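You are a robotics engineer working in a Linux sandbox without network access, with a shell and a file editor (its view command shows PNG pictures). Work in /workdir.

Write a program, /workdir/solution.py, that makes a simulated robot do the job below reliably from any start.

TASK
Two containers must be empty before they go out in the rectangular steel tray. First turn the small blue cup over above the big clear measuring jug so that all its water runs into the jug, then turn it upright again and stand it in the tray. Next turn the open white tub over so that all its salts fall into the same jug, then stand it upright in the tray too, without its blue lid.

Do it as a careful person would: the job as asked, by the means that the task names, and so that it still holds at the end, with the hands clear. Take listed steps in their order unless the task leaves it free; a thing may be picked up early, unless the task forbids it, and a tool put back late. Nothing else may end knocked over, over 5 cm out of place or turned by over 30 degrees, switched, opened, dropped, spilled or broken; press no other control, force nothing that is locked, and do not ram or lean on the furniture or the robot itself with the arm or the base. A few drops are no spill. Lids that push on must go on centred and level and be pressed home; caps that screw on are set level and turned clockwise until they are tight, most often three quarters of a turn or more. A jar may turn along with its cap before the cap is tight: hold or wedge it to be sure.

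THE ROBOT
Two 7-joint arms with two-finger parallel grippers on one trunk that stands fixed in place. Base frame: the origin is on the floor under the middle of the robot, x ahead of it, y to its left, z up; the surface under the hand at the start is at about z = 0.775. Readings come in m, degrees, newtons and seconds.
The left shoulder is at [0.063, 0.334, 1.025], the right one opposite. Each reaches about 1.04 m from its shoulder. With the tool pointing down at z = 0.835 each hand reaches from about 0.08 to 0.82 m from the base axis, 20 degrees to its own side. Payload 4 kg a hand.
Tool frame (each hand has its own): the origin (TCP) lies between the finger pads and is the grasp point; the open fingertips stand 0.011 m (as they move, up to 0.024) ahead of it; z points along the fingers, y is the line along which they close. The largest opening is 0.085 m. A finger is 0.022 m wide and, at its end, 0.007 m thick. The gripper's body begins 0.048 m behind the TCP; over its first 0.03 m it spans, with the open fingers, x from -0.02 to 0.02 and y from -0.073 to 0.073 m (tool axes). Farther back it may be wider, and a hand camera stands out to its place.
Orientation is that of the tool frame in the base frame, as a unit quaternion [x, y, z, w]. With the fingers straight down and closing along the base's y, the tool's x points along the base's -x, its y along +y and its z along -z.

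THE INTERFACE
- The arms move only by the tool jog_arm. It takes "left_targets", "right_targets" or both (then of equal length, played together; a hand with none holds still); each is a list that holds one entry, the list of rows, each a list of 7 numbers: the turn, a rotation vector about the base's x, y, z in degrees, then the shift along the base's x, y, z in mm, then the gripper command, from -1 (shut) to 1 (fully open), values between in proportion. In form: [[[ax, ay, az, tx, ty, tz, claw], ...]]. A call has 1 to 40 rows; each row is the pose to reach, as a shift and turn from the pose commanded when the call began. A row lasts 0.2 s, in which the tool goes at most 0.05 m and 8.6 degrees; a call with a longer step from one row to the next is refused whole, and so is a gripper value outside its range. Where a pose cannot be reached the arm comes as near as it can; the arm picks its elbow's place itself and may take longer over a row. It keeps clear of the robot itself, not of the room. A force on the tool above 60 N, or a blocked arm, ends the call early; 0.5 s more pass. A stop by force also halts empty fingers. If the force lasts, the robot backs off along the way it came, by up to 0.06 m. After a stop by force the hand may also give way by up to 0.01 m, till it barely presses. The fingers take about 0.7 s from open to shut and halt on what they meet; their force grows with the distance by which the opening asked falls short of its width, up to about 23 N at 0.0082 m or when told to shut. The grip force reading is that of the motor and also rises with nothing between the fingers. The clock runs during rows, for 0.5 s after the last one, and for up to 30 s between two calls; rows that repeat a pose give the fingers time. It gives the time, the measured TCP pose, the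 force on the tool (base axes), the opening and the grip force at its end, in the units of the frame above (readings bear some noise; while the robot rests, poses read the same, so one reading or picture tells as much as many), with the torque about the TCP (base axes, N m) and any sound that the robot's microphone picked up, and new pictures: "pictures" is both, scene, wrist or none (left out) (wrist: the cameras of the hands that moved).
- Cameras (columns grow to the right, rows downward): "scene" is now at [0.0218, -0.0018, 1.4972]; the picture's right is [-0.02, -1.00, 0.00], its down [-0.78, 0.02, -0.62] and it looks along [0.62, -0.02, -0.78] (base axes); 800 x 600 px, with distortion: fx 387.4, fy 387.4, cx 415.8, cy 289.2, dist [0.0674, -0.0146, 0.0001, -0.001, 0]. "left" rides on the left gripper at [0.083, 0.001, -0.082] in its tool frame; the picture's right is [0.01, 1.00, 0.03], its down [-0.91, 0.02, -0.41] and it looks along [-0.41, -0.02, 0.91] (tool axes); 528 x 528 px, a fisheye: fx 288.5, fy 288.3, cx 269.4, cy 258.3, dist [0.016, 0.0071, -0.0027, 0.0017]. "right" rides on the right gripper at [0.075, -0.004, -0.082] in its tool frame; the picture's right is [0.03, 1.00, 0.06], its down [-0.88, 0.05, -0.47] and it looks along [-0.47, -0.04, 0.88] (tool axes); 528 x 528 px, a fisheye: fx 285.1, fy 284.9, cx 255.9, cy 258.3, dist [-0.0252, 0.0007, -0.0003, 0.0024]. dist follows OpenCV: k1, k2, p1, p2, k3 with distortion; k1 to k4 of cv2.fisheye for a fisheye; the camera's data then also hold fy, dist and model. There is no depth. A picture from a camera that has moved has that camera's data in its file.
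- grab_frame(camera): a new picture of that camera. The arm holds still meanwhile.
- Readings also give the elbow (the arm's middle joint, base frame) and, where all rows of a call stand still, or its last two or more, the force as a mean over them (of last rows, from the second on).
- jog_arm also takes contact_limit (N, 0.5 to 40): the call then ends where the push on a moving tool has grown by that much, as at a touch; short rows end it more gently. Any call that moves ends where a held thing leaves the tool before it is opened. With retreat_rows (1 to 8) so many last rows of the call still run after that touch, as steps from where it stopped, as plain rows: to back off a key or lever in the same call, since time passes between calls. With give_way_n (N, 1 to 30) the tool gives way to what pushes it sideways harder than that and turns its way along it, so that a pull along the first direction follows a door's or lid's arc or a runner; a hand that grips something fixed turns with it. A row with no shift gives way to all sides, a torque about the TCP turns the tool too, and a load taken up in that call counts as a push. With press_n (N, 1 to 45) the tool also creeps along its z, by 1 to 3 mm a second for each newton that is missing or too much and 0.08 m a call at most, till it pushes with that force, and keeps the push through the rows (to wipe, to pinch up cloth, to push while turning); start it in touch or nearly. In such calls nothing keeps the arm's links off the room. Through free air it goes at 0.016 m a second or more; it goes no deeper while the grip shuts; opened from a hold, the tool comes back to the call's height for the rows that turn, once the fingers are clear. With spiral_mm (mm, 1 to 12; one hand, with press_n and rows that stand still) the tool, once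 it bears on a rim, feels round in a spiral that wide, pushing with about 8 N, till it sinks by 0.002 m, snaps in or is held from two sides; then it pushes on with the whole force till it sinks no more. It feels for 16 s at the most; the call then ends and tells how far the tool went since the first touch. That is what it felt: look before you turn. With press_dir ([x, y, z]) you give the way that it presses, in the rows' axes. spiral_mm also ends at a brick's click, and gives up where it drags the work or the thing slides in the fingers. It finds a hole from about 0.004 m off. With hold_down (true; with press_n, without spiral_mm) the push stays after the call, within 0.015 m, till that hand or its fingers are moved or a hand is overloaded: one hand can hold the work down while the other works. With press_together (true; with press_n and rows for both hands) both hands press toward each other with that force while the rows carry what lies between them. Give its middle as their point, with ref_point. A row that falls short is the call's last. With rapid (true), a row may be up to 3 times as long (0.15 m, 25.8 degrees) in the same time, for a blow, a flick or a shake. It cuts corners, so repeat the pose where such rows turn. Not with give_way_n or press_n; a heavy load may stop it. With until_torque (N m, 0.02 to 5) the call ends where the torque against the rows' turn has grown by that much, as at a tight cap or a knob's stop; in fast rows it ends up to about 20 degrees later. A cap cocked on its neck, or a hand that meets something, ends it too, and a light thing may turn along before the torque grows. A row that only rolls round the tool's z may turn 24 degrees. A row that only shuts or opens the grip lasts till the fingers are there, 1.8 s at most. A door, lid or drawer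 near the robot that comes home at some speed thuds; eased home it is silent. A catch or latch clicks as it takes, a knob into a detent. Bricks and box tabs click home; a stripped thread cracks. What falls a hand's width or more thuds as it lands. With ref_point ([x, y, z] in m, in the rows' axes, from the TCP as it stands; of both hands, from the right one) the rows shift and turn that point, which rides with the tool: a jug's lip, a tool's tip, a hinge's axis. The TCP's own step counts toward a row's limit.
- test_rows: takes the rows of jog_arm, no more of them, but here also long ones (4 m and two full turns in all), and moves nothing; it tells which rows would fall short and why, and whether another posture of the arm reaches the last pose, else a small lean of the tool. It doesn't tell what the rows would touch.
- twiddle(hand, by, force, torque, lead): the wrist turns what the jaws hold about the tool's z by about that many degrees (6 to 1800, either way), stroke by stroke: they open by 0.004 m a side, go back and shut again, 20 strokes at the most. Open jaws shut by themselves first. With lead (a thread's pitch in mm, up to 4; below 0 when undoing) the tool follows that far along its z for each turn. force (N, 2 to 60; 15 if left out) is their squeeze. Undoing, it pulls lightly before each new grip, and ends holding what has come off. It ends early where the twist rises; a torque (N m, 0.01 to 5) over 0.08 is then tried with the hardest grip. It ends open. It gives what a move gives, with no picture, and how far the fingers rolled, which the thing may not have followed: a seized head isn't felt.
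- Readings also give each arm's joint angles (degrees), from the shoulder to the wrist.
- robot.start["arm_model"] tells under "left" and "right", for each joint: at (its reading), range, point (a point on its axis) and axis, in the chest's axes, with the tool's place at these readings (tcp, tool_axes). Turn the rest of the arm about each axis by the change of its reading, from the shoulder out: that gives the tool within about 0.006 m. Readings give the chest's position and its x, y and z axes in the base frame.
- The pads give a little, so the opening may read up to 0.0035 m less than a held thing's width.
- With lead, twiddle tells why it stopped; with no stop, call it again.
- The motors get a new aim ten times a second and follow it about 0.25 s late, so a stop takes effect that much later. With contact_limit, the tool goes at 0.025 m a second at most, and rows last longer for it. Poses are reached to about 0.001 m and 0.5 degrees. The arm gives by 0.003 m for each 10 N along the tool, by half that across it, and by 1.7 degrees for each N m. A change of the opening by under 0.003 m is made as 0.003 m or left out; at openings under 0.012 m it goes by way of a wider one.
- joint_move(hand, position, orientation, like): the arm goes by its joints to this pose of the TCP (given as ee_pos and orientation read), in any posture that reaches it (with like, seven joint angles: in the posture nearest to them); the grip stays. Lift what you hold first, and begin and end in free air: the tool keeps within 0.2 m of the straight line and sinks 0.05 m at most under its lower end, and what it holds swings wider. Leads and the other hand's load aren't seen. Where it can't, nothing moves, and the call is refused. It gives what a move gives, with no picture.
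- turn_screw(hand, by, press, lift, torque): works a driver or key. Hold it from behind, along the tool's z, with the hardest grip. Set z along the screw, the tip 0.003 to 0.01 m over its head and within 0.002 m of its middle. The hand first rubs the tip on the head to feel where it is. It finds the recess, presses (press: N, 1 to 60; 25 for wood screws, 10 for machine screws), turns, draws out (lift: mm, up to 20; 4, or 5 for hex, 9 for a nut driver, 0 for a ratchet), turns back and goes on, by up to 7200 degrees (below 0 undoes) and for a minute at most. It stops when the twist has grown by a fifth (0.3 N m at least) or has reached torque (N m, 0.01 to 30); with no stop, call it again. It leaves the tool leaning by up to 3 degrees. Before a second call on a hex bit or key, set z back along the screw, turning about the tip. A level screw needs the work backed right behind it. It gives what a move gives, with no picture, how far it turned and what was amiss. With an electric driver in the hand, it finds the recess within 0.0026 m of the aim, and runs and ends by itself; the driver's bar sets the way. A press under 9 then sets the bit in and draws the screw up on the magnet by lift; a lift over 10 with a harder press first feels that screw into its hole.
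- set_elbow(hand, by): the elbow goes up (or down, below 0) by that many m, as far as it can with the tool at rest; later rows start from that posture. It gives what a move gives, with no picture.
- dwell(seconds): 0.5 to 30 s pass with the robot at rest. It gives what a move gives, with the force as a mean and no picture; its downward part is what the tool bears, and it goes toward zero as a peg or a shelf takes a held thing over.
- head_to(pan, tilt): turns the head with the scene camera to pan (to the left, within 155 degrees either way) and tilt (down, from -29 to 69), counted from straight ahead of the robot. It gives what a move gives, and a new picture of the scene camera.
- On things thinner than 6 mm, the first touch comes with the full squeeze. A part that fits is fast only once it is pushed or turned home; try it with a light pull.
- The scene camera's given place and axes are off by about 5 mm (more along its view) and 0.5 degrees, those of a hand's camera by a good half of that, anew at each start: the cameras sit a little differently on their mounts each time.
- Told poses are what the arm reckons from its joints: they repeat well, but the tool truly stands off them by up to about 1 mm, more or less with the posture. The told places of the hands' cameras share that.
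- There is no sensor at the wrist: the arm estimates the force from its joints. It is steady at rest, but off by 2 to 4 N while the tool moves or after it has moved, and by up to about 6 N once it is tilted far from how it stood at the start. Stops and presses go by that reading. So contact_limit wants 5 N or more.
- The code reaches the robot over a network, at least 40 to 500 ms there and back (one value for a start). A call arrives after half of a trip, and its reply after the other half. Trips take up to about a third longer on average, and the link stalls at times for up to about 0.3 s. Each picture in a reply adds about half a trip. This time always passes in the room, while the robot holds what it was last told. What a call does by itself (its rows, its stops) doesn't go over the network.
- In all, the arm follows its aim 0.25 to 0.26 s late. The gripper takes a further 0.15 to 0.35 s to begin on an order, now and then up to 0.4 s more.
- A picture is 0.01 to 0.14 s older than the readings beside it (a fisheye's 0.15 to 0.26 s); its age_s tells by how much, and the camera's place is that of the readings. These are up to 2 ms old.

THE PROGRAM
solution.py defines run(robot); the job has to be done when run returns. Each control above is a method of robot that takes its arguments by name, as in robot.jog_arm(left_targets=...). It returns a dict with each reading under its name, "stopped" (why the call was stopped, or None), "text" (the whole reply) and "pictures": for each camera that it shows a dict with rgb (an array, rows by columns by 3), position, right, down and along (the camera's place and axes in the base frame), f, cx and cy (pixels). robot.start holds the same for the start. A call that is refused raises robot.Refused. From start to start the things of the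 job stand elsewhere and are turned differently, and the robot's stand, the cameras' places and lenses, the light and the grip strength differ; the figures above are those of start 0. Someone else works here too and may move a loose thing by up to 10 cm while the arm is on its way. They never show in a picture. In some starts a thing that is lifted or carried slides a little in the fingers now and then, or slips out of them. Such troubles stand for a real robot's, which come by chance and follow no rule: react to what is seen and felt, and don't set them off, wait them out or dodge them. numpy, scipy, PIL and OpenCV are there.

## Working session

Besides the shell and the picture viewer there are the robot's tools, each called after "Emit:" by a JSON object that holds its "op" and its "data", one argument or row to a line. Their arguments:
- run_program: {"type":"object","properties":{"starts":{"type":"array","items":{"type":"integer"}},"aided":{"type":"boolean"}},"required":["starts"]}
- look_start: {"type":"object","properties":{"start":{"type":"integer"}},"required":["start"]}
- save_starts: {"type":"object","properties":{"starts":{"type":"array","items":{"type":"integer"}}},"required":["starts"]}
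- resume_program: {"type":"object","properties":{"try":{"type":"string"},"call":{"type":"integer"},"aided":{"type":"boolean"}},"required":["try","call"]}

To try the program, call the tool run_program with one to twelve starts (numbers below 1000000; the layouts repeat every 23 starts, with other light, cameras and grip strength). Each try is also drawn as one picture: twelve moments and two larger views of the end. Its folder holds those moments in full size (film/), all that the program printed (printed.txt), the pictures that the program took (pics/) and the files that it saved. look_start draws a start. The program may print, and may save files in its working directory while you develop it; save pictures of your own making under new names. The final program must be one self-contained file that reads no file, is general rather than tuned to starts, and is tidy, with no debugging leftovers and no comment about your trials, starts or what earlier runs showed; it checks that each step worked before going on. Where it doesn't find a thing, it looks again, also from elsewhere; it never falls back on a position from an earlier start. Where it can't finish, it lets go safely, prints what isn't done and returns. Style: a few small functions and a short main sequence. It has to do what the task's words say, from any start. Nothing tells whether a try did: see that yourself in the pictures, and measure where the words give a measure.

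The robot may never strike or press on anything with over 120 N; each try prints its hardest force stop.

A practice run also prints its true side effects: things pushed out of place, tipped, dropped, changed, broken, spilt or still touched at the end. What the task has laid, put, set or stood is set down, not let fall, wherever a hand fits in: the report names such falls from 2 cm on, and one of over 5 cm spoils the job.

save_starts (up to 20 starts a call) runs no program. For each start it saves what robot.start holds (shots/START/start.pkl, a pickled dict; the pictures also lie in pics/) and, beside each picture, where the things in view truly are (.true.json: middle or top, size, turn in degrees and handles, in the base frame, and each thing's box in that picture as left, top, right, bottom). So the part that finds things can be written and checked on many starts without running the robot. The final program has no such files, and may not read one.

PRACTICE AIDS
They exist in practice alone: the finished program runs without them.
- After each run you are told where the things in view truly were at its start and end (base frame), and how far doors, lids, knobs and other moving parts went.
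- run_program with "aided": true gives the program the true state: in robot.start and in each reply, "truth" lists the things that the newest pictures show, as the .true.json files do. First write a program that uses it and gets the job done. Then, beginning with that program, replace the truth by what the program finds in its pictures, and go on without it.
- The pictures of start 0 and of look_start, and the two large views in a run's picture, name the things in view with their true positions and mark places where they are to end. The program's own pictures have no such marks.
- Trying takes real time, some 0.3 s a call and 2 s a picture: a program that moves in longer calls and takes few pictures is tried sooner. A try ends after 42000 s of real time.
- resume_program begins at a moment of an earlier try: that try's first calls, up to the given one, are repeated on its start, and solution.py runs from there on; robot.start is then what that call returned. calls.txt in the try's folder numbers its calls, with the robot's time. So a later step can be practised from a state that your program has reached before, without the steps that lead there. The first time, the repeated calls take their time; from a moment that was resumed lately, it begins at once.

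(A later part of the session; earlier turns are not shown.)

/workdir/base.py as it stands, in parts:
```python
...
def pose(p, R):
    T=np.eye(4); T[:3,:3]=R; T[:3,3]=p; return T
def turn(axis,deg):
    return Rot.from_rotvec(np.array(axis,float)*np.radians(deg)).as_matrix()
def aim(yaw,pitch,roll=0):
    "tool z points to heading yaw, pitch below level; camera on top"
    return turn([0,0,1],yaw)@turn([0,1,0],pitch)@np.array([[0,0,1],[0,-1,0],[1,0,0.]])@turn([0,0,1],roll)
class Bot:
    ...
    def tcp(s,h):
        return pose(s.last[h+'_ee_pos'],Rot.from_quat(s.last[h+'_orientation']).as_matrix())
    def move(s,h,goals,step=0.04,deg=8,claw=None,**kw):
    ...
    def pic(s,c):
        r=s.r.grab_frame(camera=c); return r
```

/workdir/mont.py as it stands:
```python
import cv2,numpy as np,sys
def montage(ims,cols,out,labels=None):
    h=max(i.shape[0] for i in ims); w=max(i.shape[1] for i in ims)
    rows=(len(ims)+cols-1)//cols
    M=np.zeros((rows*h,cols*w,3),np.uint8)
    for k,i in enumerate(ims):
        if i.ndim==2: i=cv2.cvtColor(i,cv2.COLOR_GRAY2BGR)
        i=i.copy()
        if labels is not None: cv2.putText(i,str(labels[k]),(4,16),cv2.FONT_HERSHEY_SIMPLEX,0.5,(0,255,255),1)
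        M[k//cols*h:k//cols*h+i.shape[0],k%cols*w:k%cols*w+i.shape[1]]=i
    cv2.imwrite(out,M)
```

View /workdir/v/a.png

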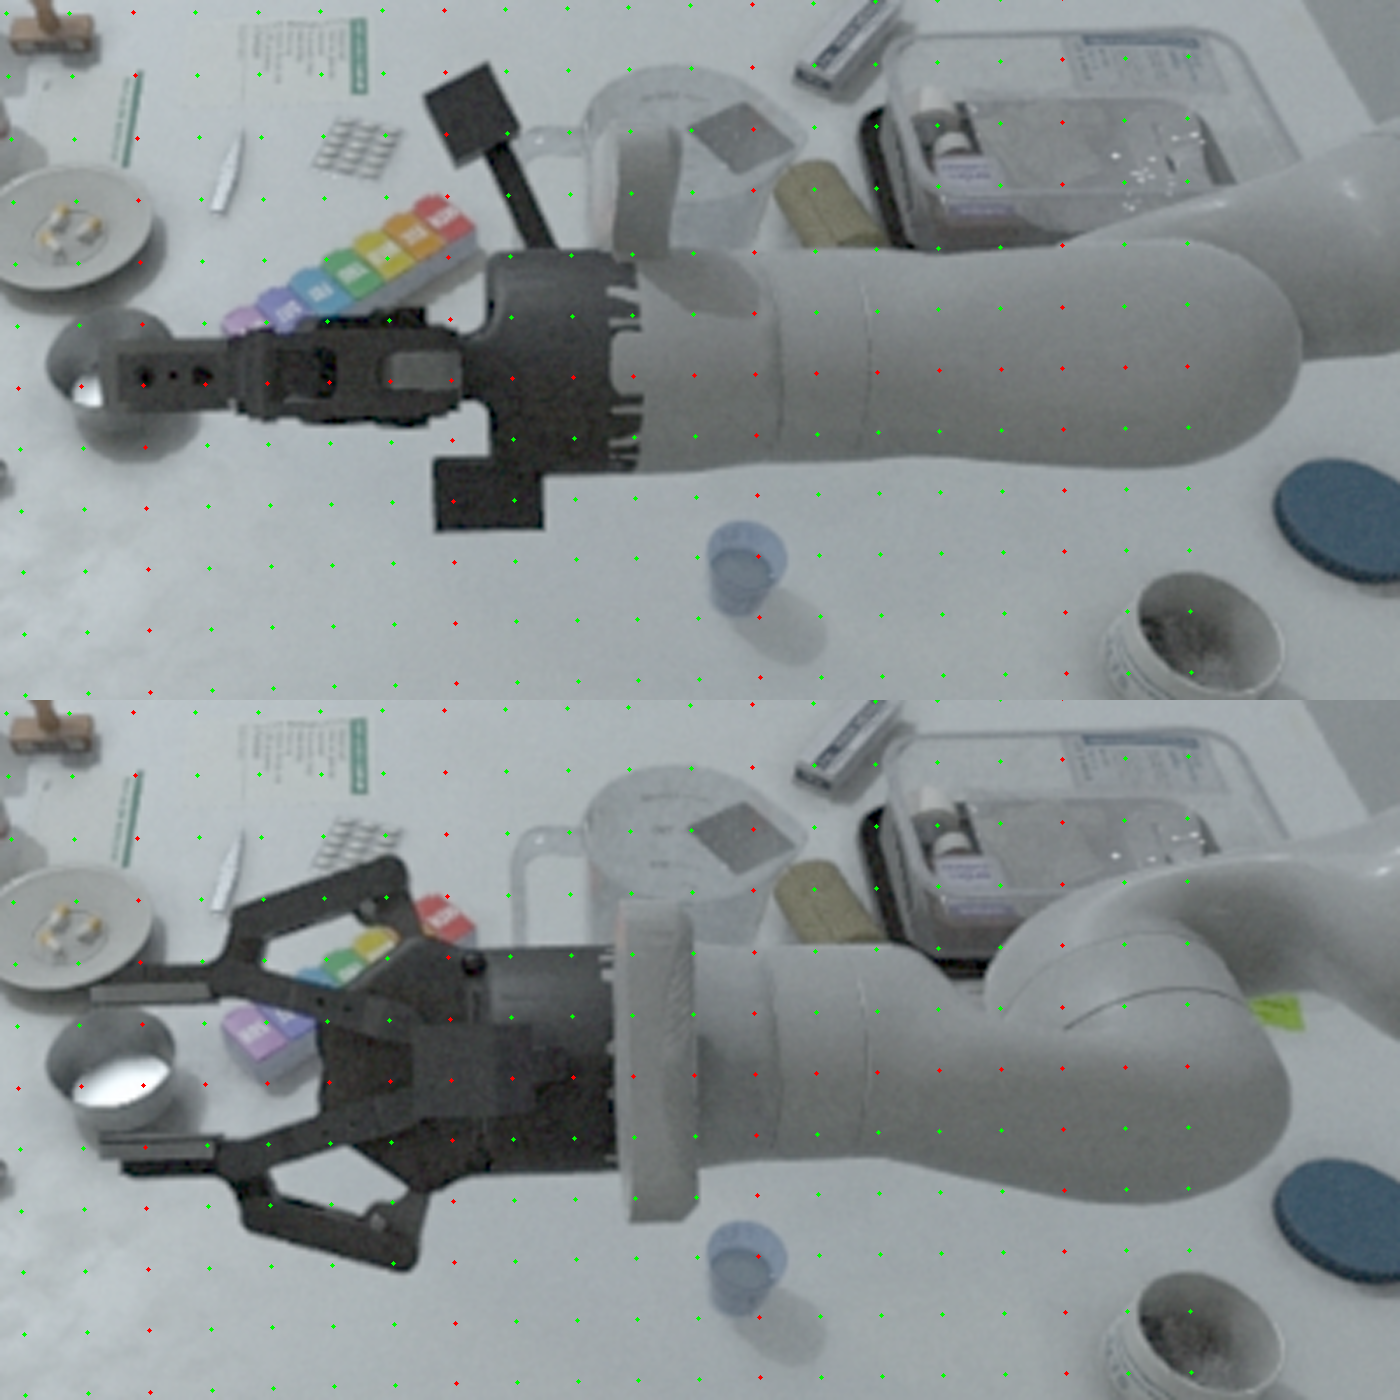

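```bash
cd /workdir; cat >> base.py <<'E'
def box(x,y,z,n=3):
    return np.stack(np.meshgrid(np.linspace(*x,n),np.linspace(*y,n),np.linspace(*z,n)),-1).reshape(-1,3)
HAND=np.vstack([box((-.011,.011),(-.055,.055),(-.03,.02)),box((-.02,.02),(-.073,.073),(-.1,-.03)),box((-.055,.038),(-.038,.038),(-.14,-.09)),
   box((.06,.105),(-.018,.018),(-.125,-.082)),box((0,.075),(-.047,.047),(-.18,-.15)),box((-.04,.04),(-.045,.045),(-.35,-.18),4)])
def pour_path(yaw,phi,side,mouth,r,H,up,beta=45,top=150):
    ph=np.radians(phi); a=np.array([np.cos(ph),0,-np.sin(ph)]); h=np.array([np.sin(ph),0,np.cos(ph)]); y=np.array([0,1.,0])
    d=np.cos(np.radians(beta))*h+side*np.sin(np.radians(beta))*y
    lip=up*a+r*d; pts=np.vstack([HAND,lip,lip-H*a]); out=[]
    for th in np.radians(np.arange(0,top+1,5)):
        g=np.sin(th)*d-np.cos(th)*a
        R=aim(yaw,np.degrees(np.arcsin(g[2])),np.degrees(np.arctan2(g[1],-g[0])))
        assert np.allclose(R@g,[0,0,-1])
        flow=R@(np.cos(th)*d+np.sin(th)*a)
        rel=(pts-lip)@R.T-0.012*flow
        near=np.hypot(rel[:,0],rel[:,1])<0.13
        out.append(pose(mouth-R@lip-0.012*flow+[0,0,0.015-rel[near,2].min()],R))
    return out
E
cat base.py > solution.py; cat >> solution.py <<'E'
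def run(robot):
    b=Bot(robot)
    T={t['name']:t for t in robot.start['truth']}
    J=T['measuring jug']; s=J['size'][2]/0.153; z0=J['foot_top_z'][0]
    mouth=np.array(J['centre'])-0.016*s*turn([0,0,1],J['yaw'])[:,0]; mouth[2]=J['foot_top_z'][1]
    tray=np.array(T['dressing tray']['top']); ta=turn([0,0,1],T['dressing tray']['yaw'])[:,0]
    for h,y,yw in (('left',.25,-30),('right',-.35,0)):
        q=list(robot.start[h+'_joint angles']); q[6]=0; q[0]=0
        b.last=robot.joint_move(hand=h,position=[0.45,y,1.1 if h=='left' else 1.25],orientation=Rot.from_matrix(aim(yw,65)).as_quat().tolist(),like=q)
    h='left'; phi=42; yaw=-60
    for name,k in (('blue dosing cup',1),('salts tub',-1)):
        C=T[name]; r=C['size'][1]/2; H=C['size'][2]; up=0.018 if k>0 else 0.024
        g=np.array([*C['centre'][:2],z0+H-up]); R=aim(yaw,phi)
        b.move(h,[pose(g-0.05*R[:,2]+[0,0,.15],R),pose(g-0.05*R[:,2]+[0,0,.02],R)],claw=1,pictures='wrist')
        b.move(h,[pose(g,R)],step=0.015,pictures='wrist')
        w=2*r+0.004
        for i in range(5):
            b.move(h,[pose(g,R)],claw=w/0.0425-1); w-=0.004
        b.pic(h)
        P=pour_path(yaw,phi,1,mouth,r,H,up)
        print('lip',[round(p[2,3]-mouth[2],3) for p in P])
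        b.move(h,[pose(g+[0,0,.03],R)],step=0.01,pictures='wrist')
        b.move(h,[pose([g[0],g[1],P[0][2,3]+.02],R),P[0]],step=0.02,pictures='both')
        for i,j in ((1,11),(11,15),(15,19),(19,22),(22,25),(25,28),(28,31)):
            r_=b.move(h,P[i:j],step=0.01,deg=4,pictures='both')
            print(5*(j-1),[t for t in r_['truth'] if t['name']==name],[ (a,v) for a,v in r_.items() if a not in robot.start])
        b.move(h,P[::-1])
        t=tray+k*0.045*ta+[0,0,H-up]
        b.move(h,[pose([t[0],t[1],P[0][2,3]+.02],R),pose(t+[0,0,.06],R)],pictures='both')
        b.move(h,[pose(t+[0,0,.01],R)],step=.015)
        b.move(h,[pose(t+[0,0,-.01],R)],step=.002,contact_limit=5,pictures='both')
        print(b.last['text'][:300],t)
        t=b.tcp(h)[:3,3]
        b.move(h,[pose(t,R)],claw=min(1,(2*r+0.014)/0.0425-1))
        b.move(h,[pose(t+[0,0,.2],R)],step=.02,pictures='both')
E
```

```text
(no output)
```

Emit:
{"op": "run_program", "data": {
  "starts": [0],
  "aided": true
}}

```text
start 0: the program ran to its end; ended at 139 s after 48 calls; force stops 0; side effects: none; picture: runs/004_start0/film.png
truly, at the start (base frame, m): blue dosing cup middle [0.421, -0.154, 0.797], turned -179.0 degrees; measuring jug middle [0.66, -0.118, 0.852], turned 85.0 degrees; dressing tray top [0.338, 0.365, 0.779], turned 18.0 degrees; salts tub middle [0.36, -0.386, 0.805], turned 174.0 degrees
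truly, at the end (base frame, m): blue dosing cup middle [0.381, 0.379, 0.801], turned -180.0 degrees; measuring jug middle [0.66, -0.118, 0.852], turned 85.0 degrees; dressing tray top [0.336, 0.367, 0.779], turned 17.0 degrees; salts tub middle [0.292, 0.35, 0.808], turned 171.0 degrees; dressing tray middle [0.336, 0.367, 0.796], turned 17.0 degrees; teaspoon middle [0.521, 0.369, 0.783], turned -95.0 degrees; steel gallipot middle [0.586, 0.235, 0.794], turned -139.0 degrees; Sunday lid middle [0.613, 0.147, 0.801], turned to -0.0 degrees (shut 0.0, open 125.0)
truly, parts that move: Sunday lid turns from 0 (shut) to 125 (open) degrees: -0 at the start, -0 to -0 on the way, -0 at the end; Saturday lid turns from 0 (shut) to 125 (open) degrees: -0 at the start, -0 to -0 on the way, -0 at the end; Friday lid turns from 0 (shut) to 125 (open) degrees: -0 at the start, -0 to -0 on the way, -0 at the end; Thursday lid turns from 0 (shut) to 125 (open) degrees: -0 at the start, -0 to -0 on the way, -0 at the end; Wednesday lid turns from 0 (shut) to 125 (open) degrees: -0 at the start, -0 to -0 on the way, -0 at the end; Tuesday lid turns from 0 (shut) to 125 (open) degrees: -0 at the start, -0 to -0 on the way, -0 at the end; Monday lid turns from 0 (shut) to 125 (open) degrees: -0 at the start, -0 to -0 on the way, -0 at the end; carton flap turns from 0 (shut) to 150 (open) degrees: -0 at the start, -0 to -0 on the way, -0 at the end
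aw': 67.0, 'tilt': 88, 'foot_top_z': [0.954, 1.039]}] [("left joints allow a turn about the tool's z of", [70.0, -360.0])]
left t=111.0 err 0.0011 [-4.3, 60.5, -57.0, 87.3, 18.5, -8.9, 167.7] 0.072 22.3 [-0.7, -3.5, -3.8]
105 [{'name': 'salts tub', 'centre': [0.689, -0.148, 0.998], 'size': [0.074, 0.074, 0.059], 'yaw': 61.0, 'tilt': 103, 'foot_top_z': [0.951, 1.045]}] [("left joints allow a turn about the tool's z of", [90.0, -360.0])]
left t=113.2 err 0.0012 [-6.7, 62.3, -56.2, 93.7, 37.4, -25.8, 161.0] 0.072 21.9 [-0.2, -2.4, 0.1]
120 [{'name': 'salts tub', 'centre': [0.676, -0.142, 1.029], 'size': [0.074, 0.074, 0.059], 'yaw': 57.0, 'tilt': 118, 'foot_top_z': [0.98, 1.079]}] [("left joints allow a turn about the tool's z of", [190.0, -360.0])]
left t=115.3 err 0.0008 [-2.9, 61.9, -45.6, 96.6, 45.5, -48.8, 159.4] 0.072 22.4 [-1.6, -1.6, -0.7]
135 [{'name': 'salts tub', 'centre': [0.666, -0.136, 1.059], 'size': [0.074, 0.074, 0.059], 'yaw': 55.0, 'tilt': 134, 'foot_top_z': [1.009, 1.108]}] [("left joints allow a turn about the tool's z of", [170.0, -360.0])]
left t=117.4 err 0.0013 [3.2, 62.7, -35.8, 96.2, 45.8, -68.8, 163.7] 0.072 22.0 [-2.0, -3.2, -1.3]
150 [{'name': 'salts tub', 'centre': [0.656, -0.132, 1.087], 'size': [0.074, 0.074, 0.059], 'yaw': 57.0, 'tilt': 148, 'foot_top_z': [1.041, 1.133]}] [("left joints allow a turn about the tool's z of", [140.0, -360.0])]
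left t=126.0 err 0.0007 [-0.5, 48.9, -46.4, 79.6, 15.5, 20.5, 26.2] 0.072 21.1 [-0.3, -1.0, -0.5]
left t=130.5 err 0.0010 [-109.3, 69.2, -84.1, 141.0, 38.4, 34.4, 59.0] 0.072 21.6 [-1.4, -1.6, -1.4]
left t=132.1 err 0.0003 [-105.9, 72.4, -71.8, 142.1, 48.1, 27.3, 59.7] 0.072 22.4 [-0.5, -1.1, -0.5]
STOP stopped in row 6 (left hand): the force on the tool changed by as much as was asked; the commanded pose now lies on the row's line, as far along as the tool got
left t=134.1 err 0.0133 [-105.3, 72.8, -69.9, 142.1, 49.4, 26.2, 59.7] 0.072 21.5 [-0.6, -1.6, -3.5]
clock: 134.1
left_ee_pos: [0.2954, 0.351, 0.8173]
left_orientation: [0.791, -0.457, 0.352, 0.203]
left_contact_force: [-0.6, -1.6, -3.5]
left_torque: [-0.28, -0.28, 0.04]
left_opening: 0.072
left_grip_force: 21.5
left_joint angles: [-105.3, 72.8, -69.9, 142.1, 49.4, 26.2, 59.7]
left_elbow: [-0.0549, [0.29520246 0.35109424 0.814     ]
left t=135.6 err 0.0001 [-105.3, 72.8, -70.0, 142.1, 49.4, 26.2, 59.7] 0.0851 0.0 [-0.5, -1.7, -3.3]
left t=138.3 err 0.0009 [-117.3, 60.5, -112.7, 129.5, 15.5, 54.5, 56.3] 0.0851 0.1 [-0.7, -1.1, -1.1]
```

```bash
cd /workdir; grep -v "^[0-9]* \[{" runs/004_start0/printed.txt | cut -c1-220 | head -42; ls runs/004_start0/pics/*.png | xargs -n1 basename | tr '\n' ' '; python3 -c "
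from mont import *
import glob
f=sorted(glob.glob('runs/004_start0/pics/*left.png'))[1:]
g=lambda x:(255*(cv2.imread(x)/255.)**0.7).astype(np.uint8)
montage([g(x)[170:470,125:405] for x in f],6,'v/a.png',[x[-12:-9] for x in f])
"
```

```text
left t=17.8 err 0.0004 [34.8, 38.3, -17.6, 126.6, 2.1, -30.6, 13.4] 0.0851 0.1 [0.0, -1.0, -2.8]
left t=19.6 err 0.0002 [38.1, 47.9, -15.3, 119.9, 1.4, -33.3, 15.0] 0.0851 0.2 [-1.1, -0.9, -1.3]
left t=21.1 err 0.0011 [37.9, 47.9, -15.4, 119.8, 1.5, -33.2, 15.0] 0.0491 0.0 [-0.5, -0.1, -0.1]
left t=22.5 err 0.0006 [37.6, 48.0, -15.7, 120.2, 1.8, -34.0, 14.8] 0.0452 0.1 [-0.8, -0.7, -2.5]
left t=23.8 err 0.0004 [38.4, 47.8, -15.2, 120.0, 0.7, -33.5, 14.9] 0.0439 7.9 [-0.7, -1.4, -1.6]
left t=25.2 err 0.0009 [37.2, 48.1, -15.9, 120.1, 2.5, -33.9, 14.9] 0.0432 12.2 [-1.4, -0.3, -1.4]
left t=26.6 err 0.0009 [38.3, 47.8, -15.2, 119.8, 1.1, -33.2, 15.0] 0.0428 20.8 [-1.4, -0.7, -1.0]
lip [np.float64(0.042), np.float64(0.044), np.float64(0.045), np.float64(0.047), np.float64(0.05), np.float64(0.053), np.float64(0.056), np.float64(0.058), np.float64(0.06), np.float64(0.061), np.float64(0.063), np.float
left t=28.1 err 0.0009 [37.9, 43.3, -15.8, 120.0, 0.5, -29.0, 14.5] 0.0428 20.9 [-2.1, -0.4, -0.9]
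left t=33.1 err 0.0005 [2.0, 49.1, -43.8, 79.7, 11.8, 18.7, 28.6] 0.0428 20.2 [-1.1, -1.0, -0.9]
left t=39.2 err 0.0011 [12.8, 57.4, -50.3, 47.8, 32.0, 55.0, 93.1] 0.0416 18.3 [0.3, -0.5, -2.0]
left t=41.9 err 0.0018 [6.4, 56.7, -56.7, 61.5, 38.9, 38.3, 115.4] 0.0416 18.2 [-0.1, -2.3, -2.2]
left t=44.3 err 0.0017 [-1.1, 57.1, -57.7, 78.0, 48.0, 12.7, 124.0] 0.0416 18.7 [-0.3, -2.0, -0.8]
left t=46.4 err 0.0005 [1.5, 53.8, -42.2, 88.3, 51.3, -16.4, 125.4] 0.0416 18.7 [-1.5, -1.4, -2.0]
left t=48.6 err 0.0007 [3.2, 53.3, -35.4, 93.8, 45.6, -36.8, 138.0] 0.0416 18.1 [-0.4, -3.8, -1.0]
left t=50.7 err 0.0004 [3.7, 57.0, -33.6, 95.6, 44.8, -54.1, 149.6] 0.0416 17.8 [-0.6, -3.9, -1.0]
left t=53.0 err 0.0005 [4.7, 62.6, -33.7, 94.3, 45.5, -69.2, 161.3] 0.0416 18.3 [-0.3, -3.2, -1.5]
left t=61.7 err 0.0007 [1.8, 49.5, -45.1, 79.2, 16.8, 19.7, 24.1] 0.0412 17.2 [-0.8, -0.5, -1.5]
left t=66.0 err 0.0000 [-96.5, 69.4, -79.0, 128.2, 34.6, 34.3, 62.8] 0.0403 15.9 [-0.2, -0.8, -0.8]
left t=67.6 err 0.0009 [-94.1, 73.2, -70.3, 129.1, 40.6, 28.2, 64.1] 0.0403 15.8 [-0.3, -1.3, -0.4]
STOP stopped in row 10 (left hand): the force on the tool changed by as much as was asked; the commanded pose now lies on the row's line, as far along as the tool got
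left t=70.3 err 0.0057 [-92.9, 73.8, -67.8, 129.0, 42.1, 26.7, 64.1] 0.0403 16.4 [-2.1, -0.2, -0.1]
clock: 70.3
left_ee_pos: [0.3812, 0.3785, 0.8017]
left_orientation: [0.793, -0.456, 0.35, 0.203]
left_contact_force: [-2.1, -0.2, -0.1]
left_torque: [-0.22, -0.42, 0.09]
left_opening: 0.0403
left_grip_force: 16.4
left_joint angles: [-92.9, 73.8, -67.8, 129.0, 42.1, 26.7, 64.1]
left_elbow: [0.031, 0. [0.38079754 0.37890576 0.806     ]
left t=71.8 err 0.0001 [-93.2, 74.0, -67.7, 129.2, 42.4, 26.3, 64.4] 0.0596 0.1 [-1.0, -0.7, -0.2]
left t=74.7 err 0.0016 [-102.6, 59.4, -99.4, 119.9, 18.6, 50.8, 59.8] 0.0596 0.1 [-1.0, -1.4, -1.9]
left t=80.8 err 0.0013 [72.5, 47.2, 3.0, 92.5, -39.1, -9.2, 29.9] 0.0851 0.0 [-1.0, -1.0, -0.9]
left t=82.6 err 0.0009 [71.6, 56.1, 2.4, 84.8, -37.9, -10.7, 29.0] 0.0851 0.1 [-0.7, -0.6, -1.5]
left t=84.1 err 0.0008 [71.5, 55.8, 2.6, 84.5, -37.9, -9.3, 29.2] 0.0785 0.1 [-2.2, -2.1, -3.0]
left t=85.5 err 0.0007 [71.7, 56.1, 2.6, 84.5, -38.0, -10.1, 29.0] 0.0743 0.1 [-0.3, -0.3, -1.5]
left t=86.8 err 0.0010 [71.8, 56.1, 2.7, 84.6, -38.1, -10.2, 29.0] 0.0724 17.3 [0.0, -0.9, -0.8]
left t=87.7 err 0.0009 [71.5, 56.0, 2.4, 84.7, -37.9, -10.3, 29.0] 0.0724 17.9 [0.4, -0.5, -0.9]
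left t=89.1 err 0.0007 [71.8, 56.1, 2.7, 84.6, -38.1, -10.1, 29.0] 0.0724 22.5 [0.4, -0.8, -1.1]
lip [np.float64(0.05), np.float64(0.053), np.float64(0.056), np.float64(0.058), np.float64(0.061), np.float64(0.062), np.float64(0.064), np.float64(0.065), np.float64(0.066), np.float64(0.066), np.float64(0.066), np.floa
left t=90.8 err 0.0005 [73.4, 52.9, 5.9, 84.7, -39.2, -6.0, 29.2] 0.0724 22.5 [-1.1, -1.8, -0.7]
000_left.png 000_right.png 000_scene.png 005_left.png 006_left.png 014_left.png 015_left.png 016_left.png 016_scene.png 017_left.png 017_scene.png 018_left.png 018_scene.png 019_left.png 019_scene.png 020_left.png 020_scene.png 021_left.png 021_scene.png 022_left.png 022_scene.png 023_left.png 023_scene.png 026_left.png 026_scene.png 028_left.png 028_scene.png 030_left.png 030_scene.png 031_left.png 033_left.png 040_left.png 041_left.png 042_left.png 042_scene.png 043_left.png 043_scene.png 044_left.png 044_scene.png 045_left.png 045_scene.png 046_left.png 046_scene.png 047_left.png 047_scene.png 048_left.png 048_scene.png 049_left.png 049_scene.png 052_left.png 052_scene.png 054_left.png 054_scene.png 056_left.png 056_scene.png 
```

View /workdir/v/a.png

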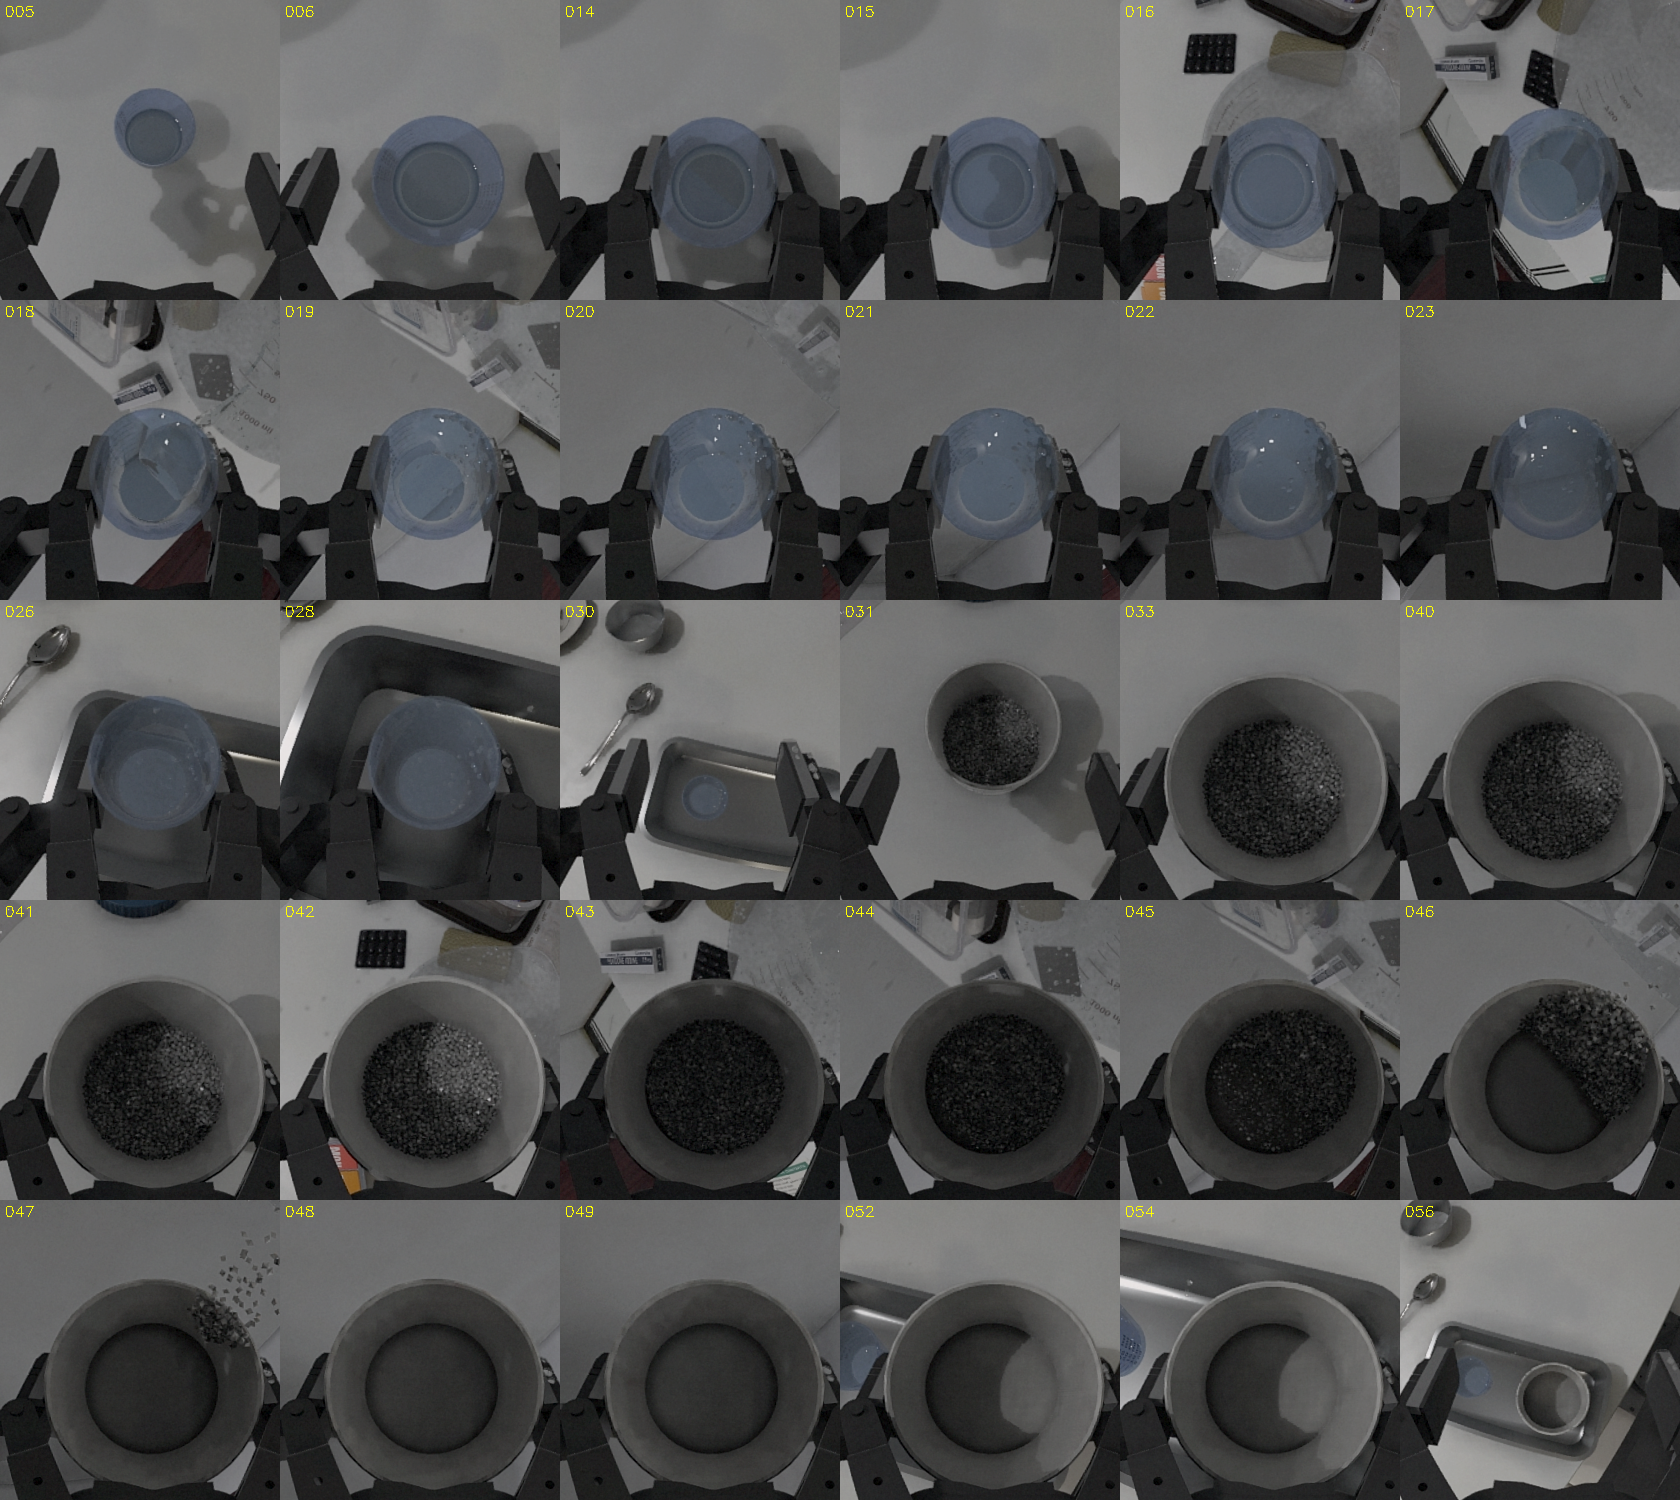

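View /workdir/runs/004_start0/film.png

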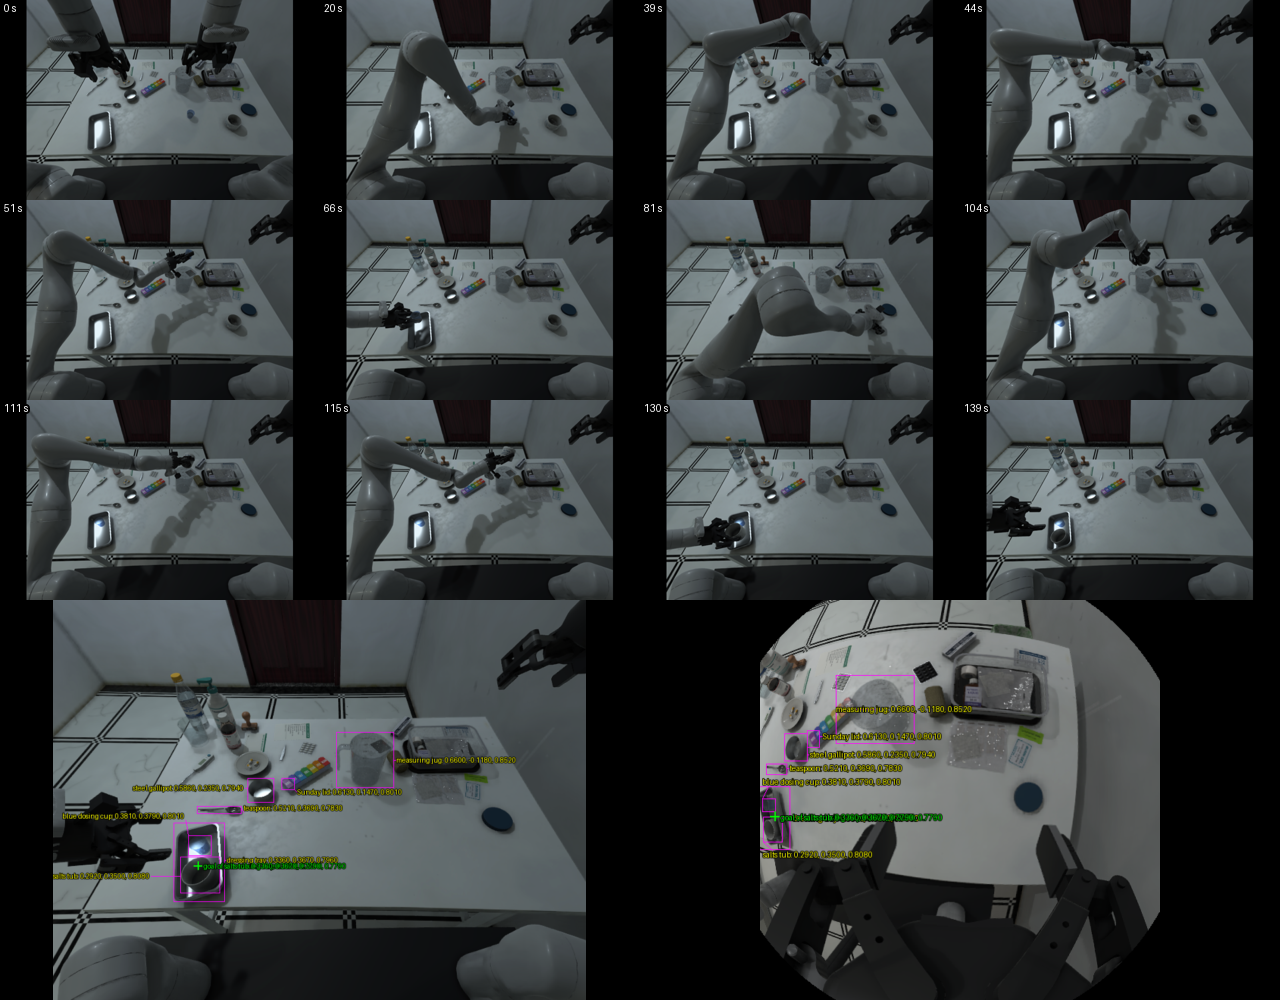

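```bash
cd /workdir; grep "^[0-9]* \[{" runs/004_start0/printed.txt | cut -c1-170 | head -7;  python3 -c "
from mont import *
g=lambda x:np.clip(cv2.imread('runs/004_start0/pics/'+x+'.png')*2.2,0,255).astype(np.uint8)
z=lambda i,k:cv2.resize(i,None,fx=k,fy=k,interpolation=cv2.INTER_CUBIC)
montage([z(g('042_left')[:350,60:460],2),z(g('018_left')[100:450,128:528],2),z(g('018_scene')[150:325,380:580],4),z(g('052_scene')[150:325,380:580],4)],2,'v/a.png')
"
```

```text
50 [{'name': 'blue dosing cup', 'centre': [0.7, -0.126, 0.988], 'size': [0.047, 0.045, 0.045], 'yaw': 112.0, 'tilt': 53, 'foot_top_z': [0.953, 1.023]}] [("left joints all
70 [{'name': 'blue dosing cup', 'centre': [0.695, -0.144, 0.994], 'size': [0.047, 0.045, 0.045], 'yaw': 86.0, 'tilt': 73, 'foot_top_z': [0.962, 1.027]}] [("left joints al
90 [{'name': 'blue dosing cup', 'centre': [0.689, -0.146, 0.996], 'size': [0.047, 0.045, 0.045], 'yaw': 71.0, 'tilt': 92, 'foot_top_z': [0.968, 1.024]}] [("left joints al
105 [{'name': 'blue dosing cup', 'centre': [0.682, -0.147, 0.995], 'size': [0.047, 0.045, 0.045], 'yaw': 63.0, 'tilt': 108, 'foot_top_z': [0.962, 1.028]}] [("left joints 
120 [{'name': 'blue dosing cup', 'centre': [0.675, -0.144, 1.026], 'size': [0.047, 0.045, 0.045], 'yaw': 58.0, 'tilt': 122, 'foot_top_z': [0.991, 1.061]}] [("left joints 
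135 [{'name': 'blue dosing cup', 'centre': [0.669, -0.141, 1.055], 'size': [0.047, 0.045, 0.045], 'yaw': 54.0, 'tilt': 137, 'foot_top_z': [1.02, 1.091]}] [("left joints a
150 [{'name': 'blue dosing cup', 'centre': [0.663, -0.137, 1.082], 'size': [0.047, 0.045, 0.045], 'yaw': 54.0, 'tilt': 152, 'foot_top_z': [1.049, 1.115]}] [("left joints 
```

View /workdir/v/a.png

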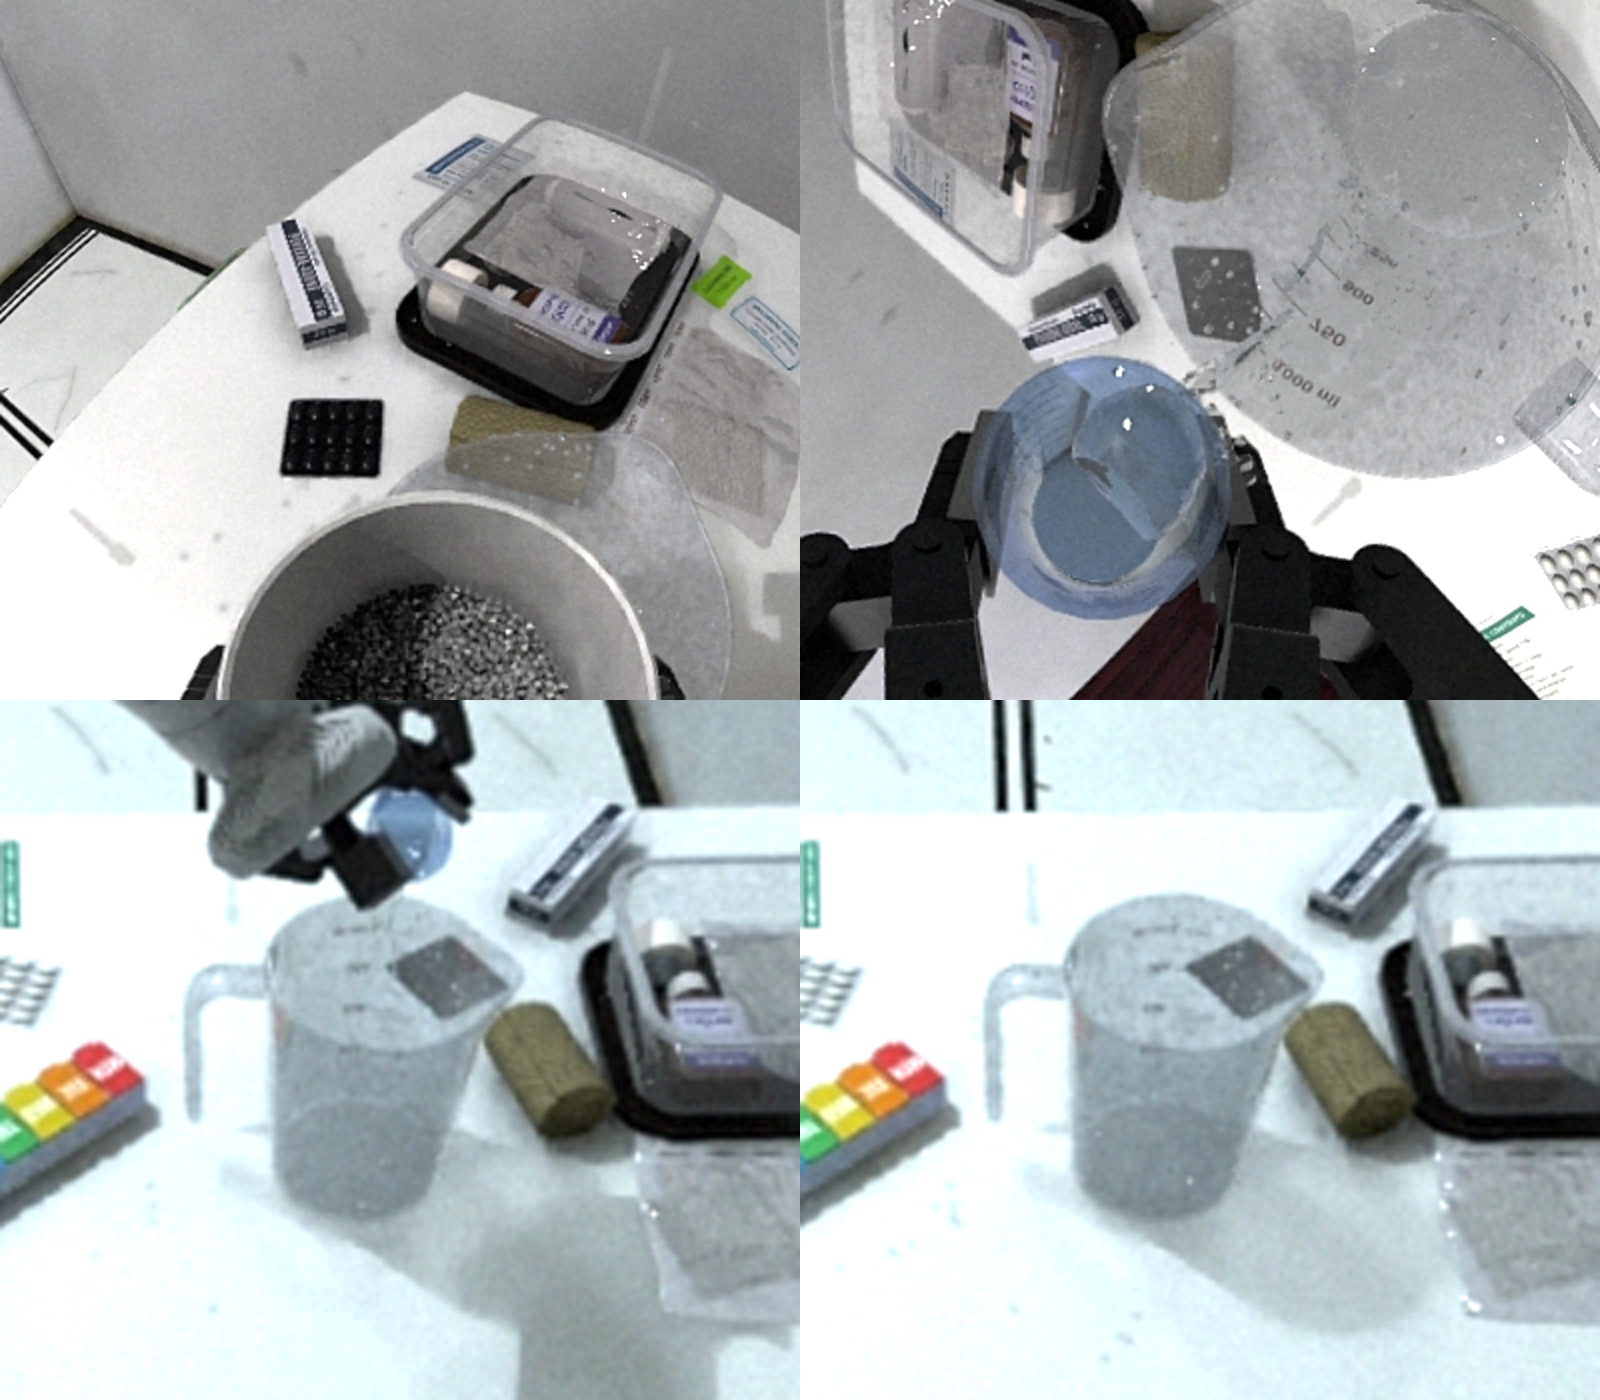

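```bash
cd /workdir; cat >> base.py <<'E'
def hand_pts(w):
    f=w/2
    return np.vstack([box((-.011,.011),(-f-.008,f+.008),(-.025,.024-.013*(w/.085)**3)),box((-.014,.014),(-f-.03,f+.03),(-.05,-.028)),box((-.02,.02),(-.066,.066),(-.1,-.06)),box((-.055,.038),(-.038,.038),(-.14,-.09)),
   box((.06,.105),(-.018,.018),(-.125,-.082)),box((0,.075),(-.047,.047),(-.18,-.15)),box((-.04,.04),(-.045,.045),(-.35,-.18),4)])
def pour_path(yaw,phi,side,mouth,r,H,up,beta=45,top=150,back=0.01,gap=0.012):
    ph=np.radians(phi); a=np.array([np.cos(ph),0,-np.sin(ph)]); h=np.array([np.sin(ph),0,np.cos(ph)]); y=np.array([0,1.,0])
    d=np.cos(np.radians(beta))*h+side*np.sin(np.radians(beta))*y
    lip=up*a+r*d; pts=np.vstack([hand_pts(2*r),lip,lip-H*a]); out=[]
    for th in np.radians(np.arange(0,top+1,2.5)):
        g=np.sin(th)*d-np.cos(th)*a
        R=aim(yaw,np.degrees(np.arcsin(g[2])),np.degrees(np.arctan2(g[1],-g[0])))
        flow=R@(np.cos(th)*d+np.sin(th)*a)
        rel=(pts-lip)@R.T-back*flow
        near=np.hypot(rel[:,0],rel[:,1])<0.13
        out.append(pose(mouth-R@lip-back*flow+[0,0,gap-rel[near,2].min()],R))
    return out
E
cat > exp2.py <<'E'
def run(robot):
    b=Bot(robot)
    T={t['name']:t for t in robot.start['truth']}
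    J=T['measuring jug']; s=J['size'][2]/0.153; z0=J['foot_top_z'][0]
    mouth=np.array(J['centre'])-0.016*s*turn([0,0,1],J['yaw'])[:,0]; mouth[2]=J['foot_top_z'][1]
    for h,y,yw in (('left',.25,-30),('right',-.35,0)):
        q=list(robot.start[h+'_joint angles']); q[6]=0; q[0]=0
        b.last=robot.joint_move(hand=h,position=[0.45,y,1.1 if h=='left' else 1.25],orientation=Rot.from_matrix(aim(yw,65)).as_quat().tolist(),like=q)
    h='left'; phi=42; yaw=-60
    V=pose(mouth+[-0.02,0.02,0.06],aim(-45,55))
    b.move(h,[V]); b.move(h,[V]); b.pic(h)
    C=T['blue dosing cup']; r=C['size'][1]/2; H=C['size'][2]; up=0.018
    g=np.array([*C['centre'][:2],z0+H-up]); R=aim(yaw,phi)
    b.move(h,[pose(g-0.05*R[:,2]+[0,0,.17],R),pose(g-0.05*R[:,2]+[0,0,.02],R)],claw=1)
    b.move(h,[pose(g,R)],step=0.015)
    b.move(h,[pose(g,R)],claw=(2*r-0.007)/0.0425-1)
    P=pour_path(yaw,phi,1,mouth,r,H,up,beta=BETA,back=BACK)
    b.move(h,[pose([g[0],g[1],P[0][2,3]+.02],R),P[0]],step=0.02)
    b.move(h,P[1:13],step=0.01,deg=6)
    b.move(h,P[14::STRIDE],step=0.03,deg=8.5,pictures='wrist')
    robot.dwell(seconds=2)
    b.move(h,P[::-3])
    b.move(h,[pose([g[0],g[1],P[0][2,3]+.02],R),pose(g,R)],pictures='wrist')
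    b.move(h,[pose(g,R)],claw=1)
    b.move(h,[pose(g+[0,0,.2],R),V]); b.move(h,[V]); b.pic(h)
E
cat > drops.py <<'E'
import glob,sys
from mont import *
ims=[]
for d in sys.argv[1:]:
    f=sorted(glob.glob(f'runs/{d}*/pics/*left.png'))[1:]
    a,b=[cv2.imread(x,0).astype(np.float32) for x in (f[0],f[-1])]
    W=np.eye(2,3,dtype=np.float32); m=np.zeros(a.shape,np.uint8); m[:300]=1
    cv2.findTransformECC(a,b,W,cv2.MOTION_AFFINE,(3,50,1e-5),m,3)
    b=cv2.warpAffine(b,W,a.shape,flags=cv2.WARP_INVERSE_MAP|1)
    D=cv2.GaussianBlur(np.log((b+5)/(a+5)),(0,0),0.7); D-=cv2.GaussianBlur(D,(0,0),8)
    ims.append(np.clip(128+1200*D,0,255).astype(np.uint8)[:440])
montage(ims,3,'v/a.png',sys.argv[1:])
E
(cat base.py; echo "BETA=25;BACK=0.01;STRIDE=2"; cat exp2.py) > solution.py
```

```text
(no output)
```

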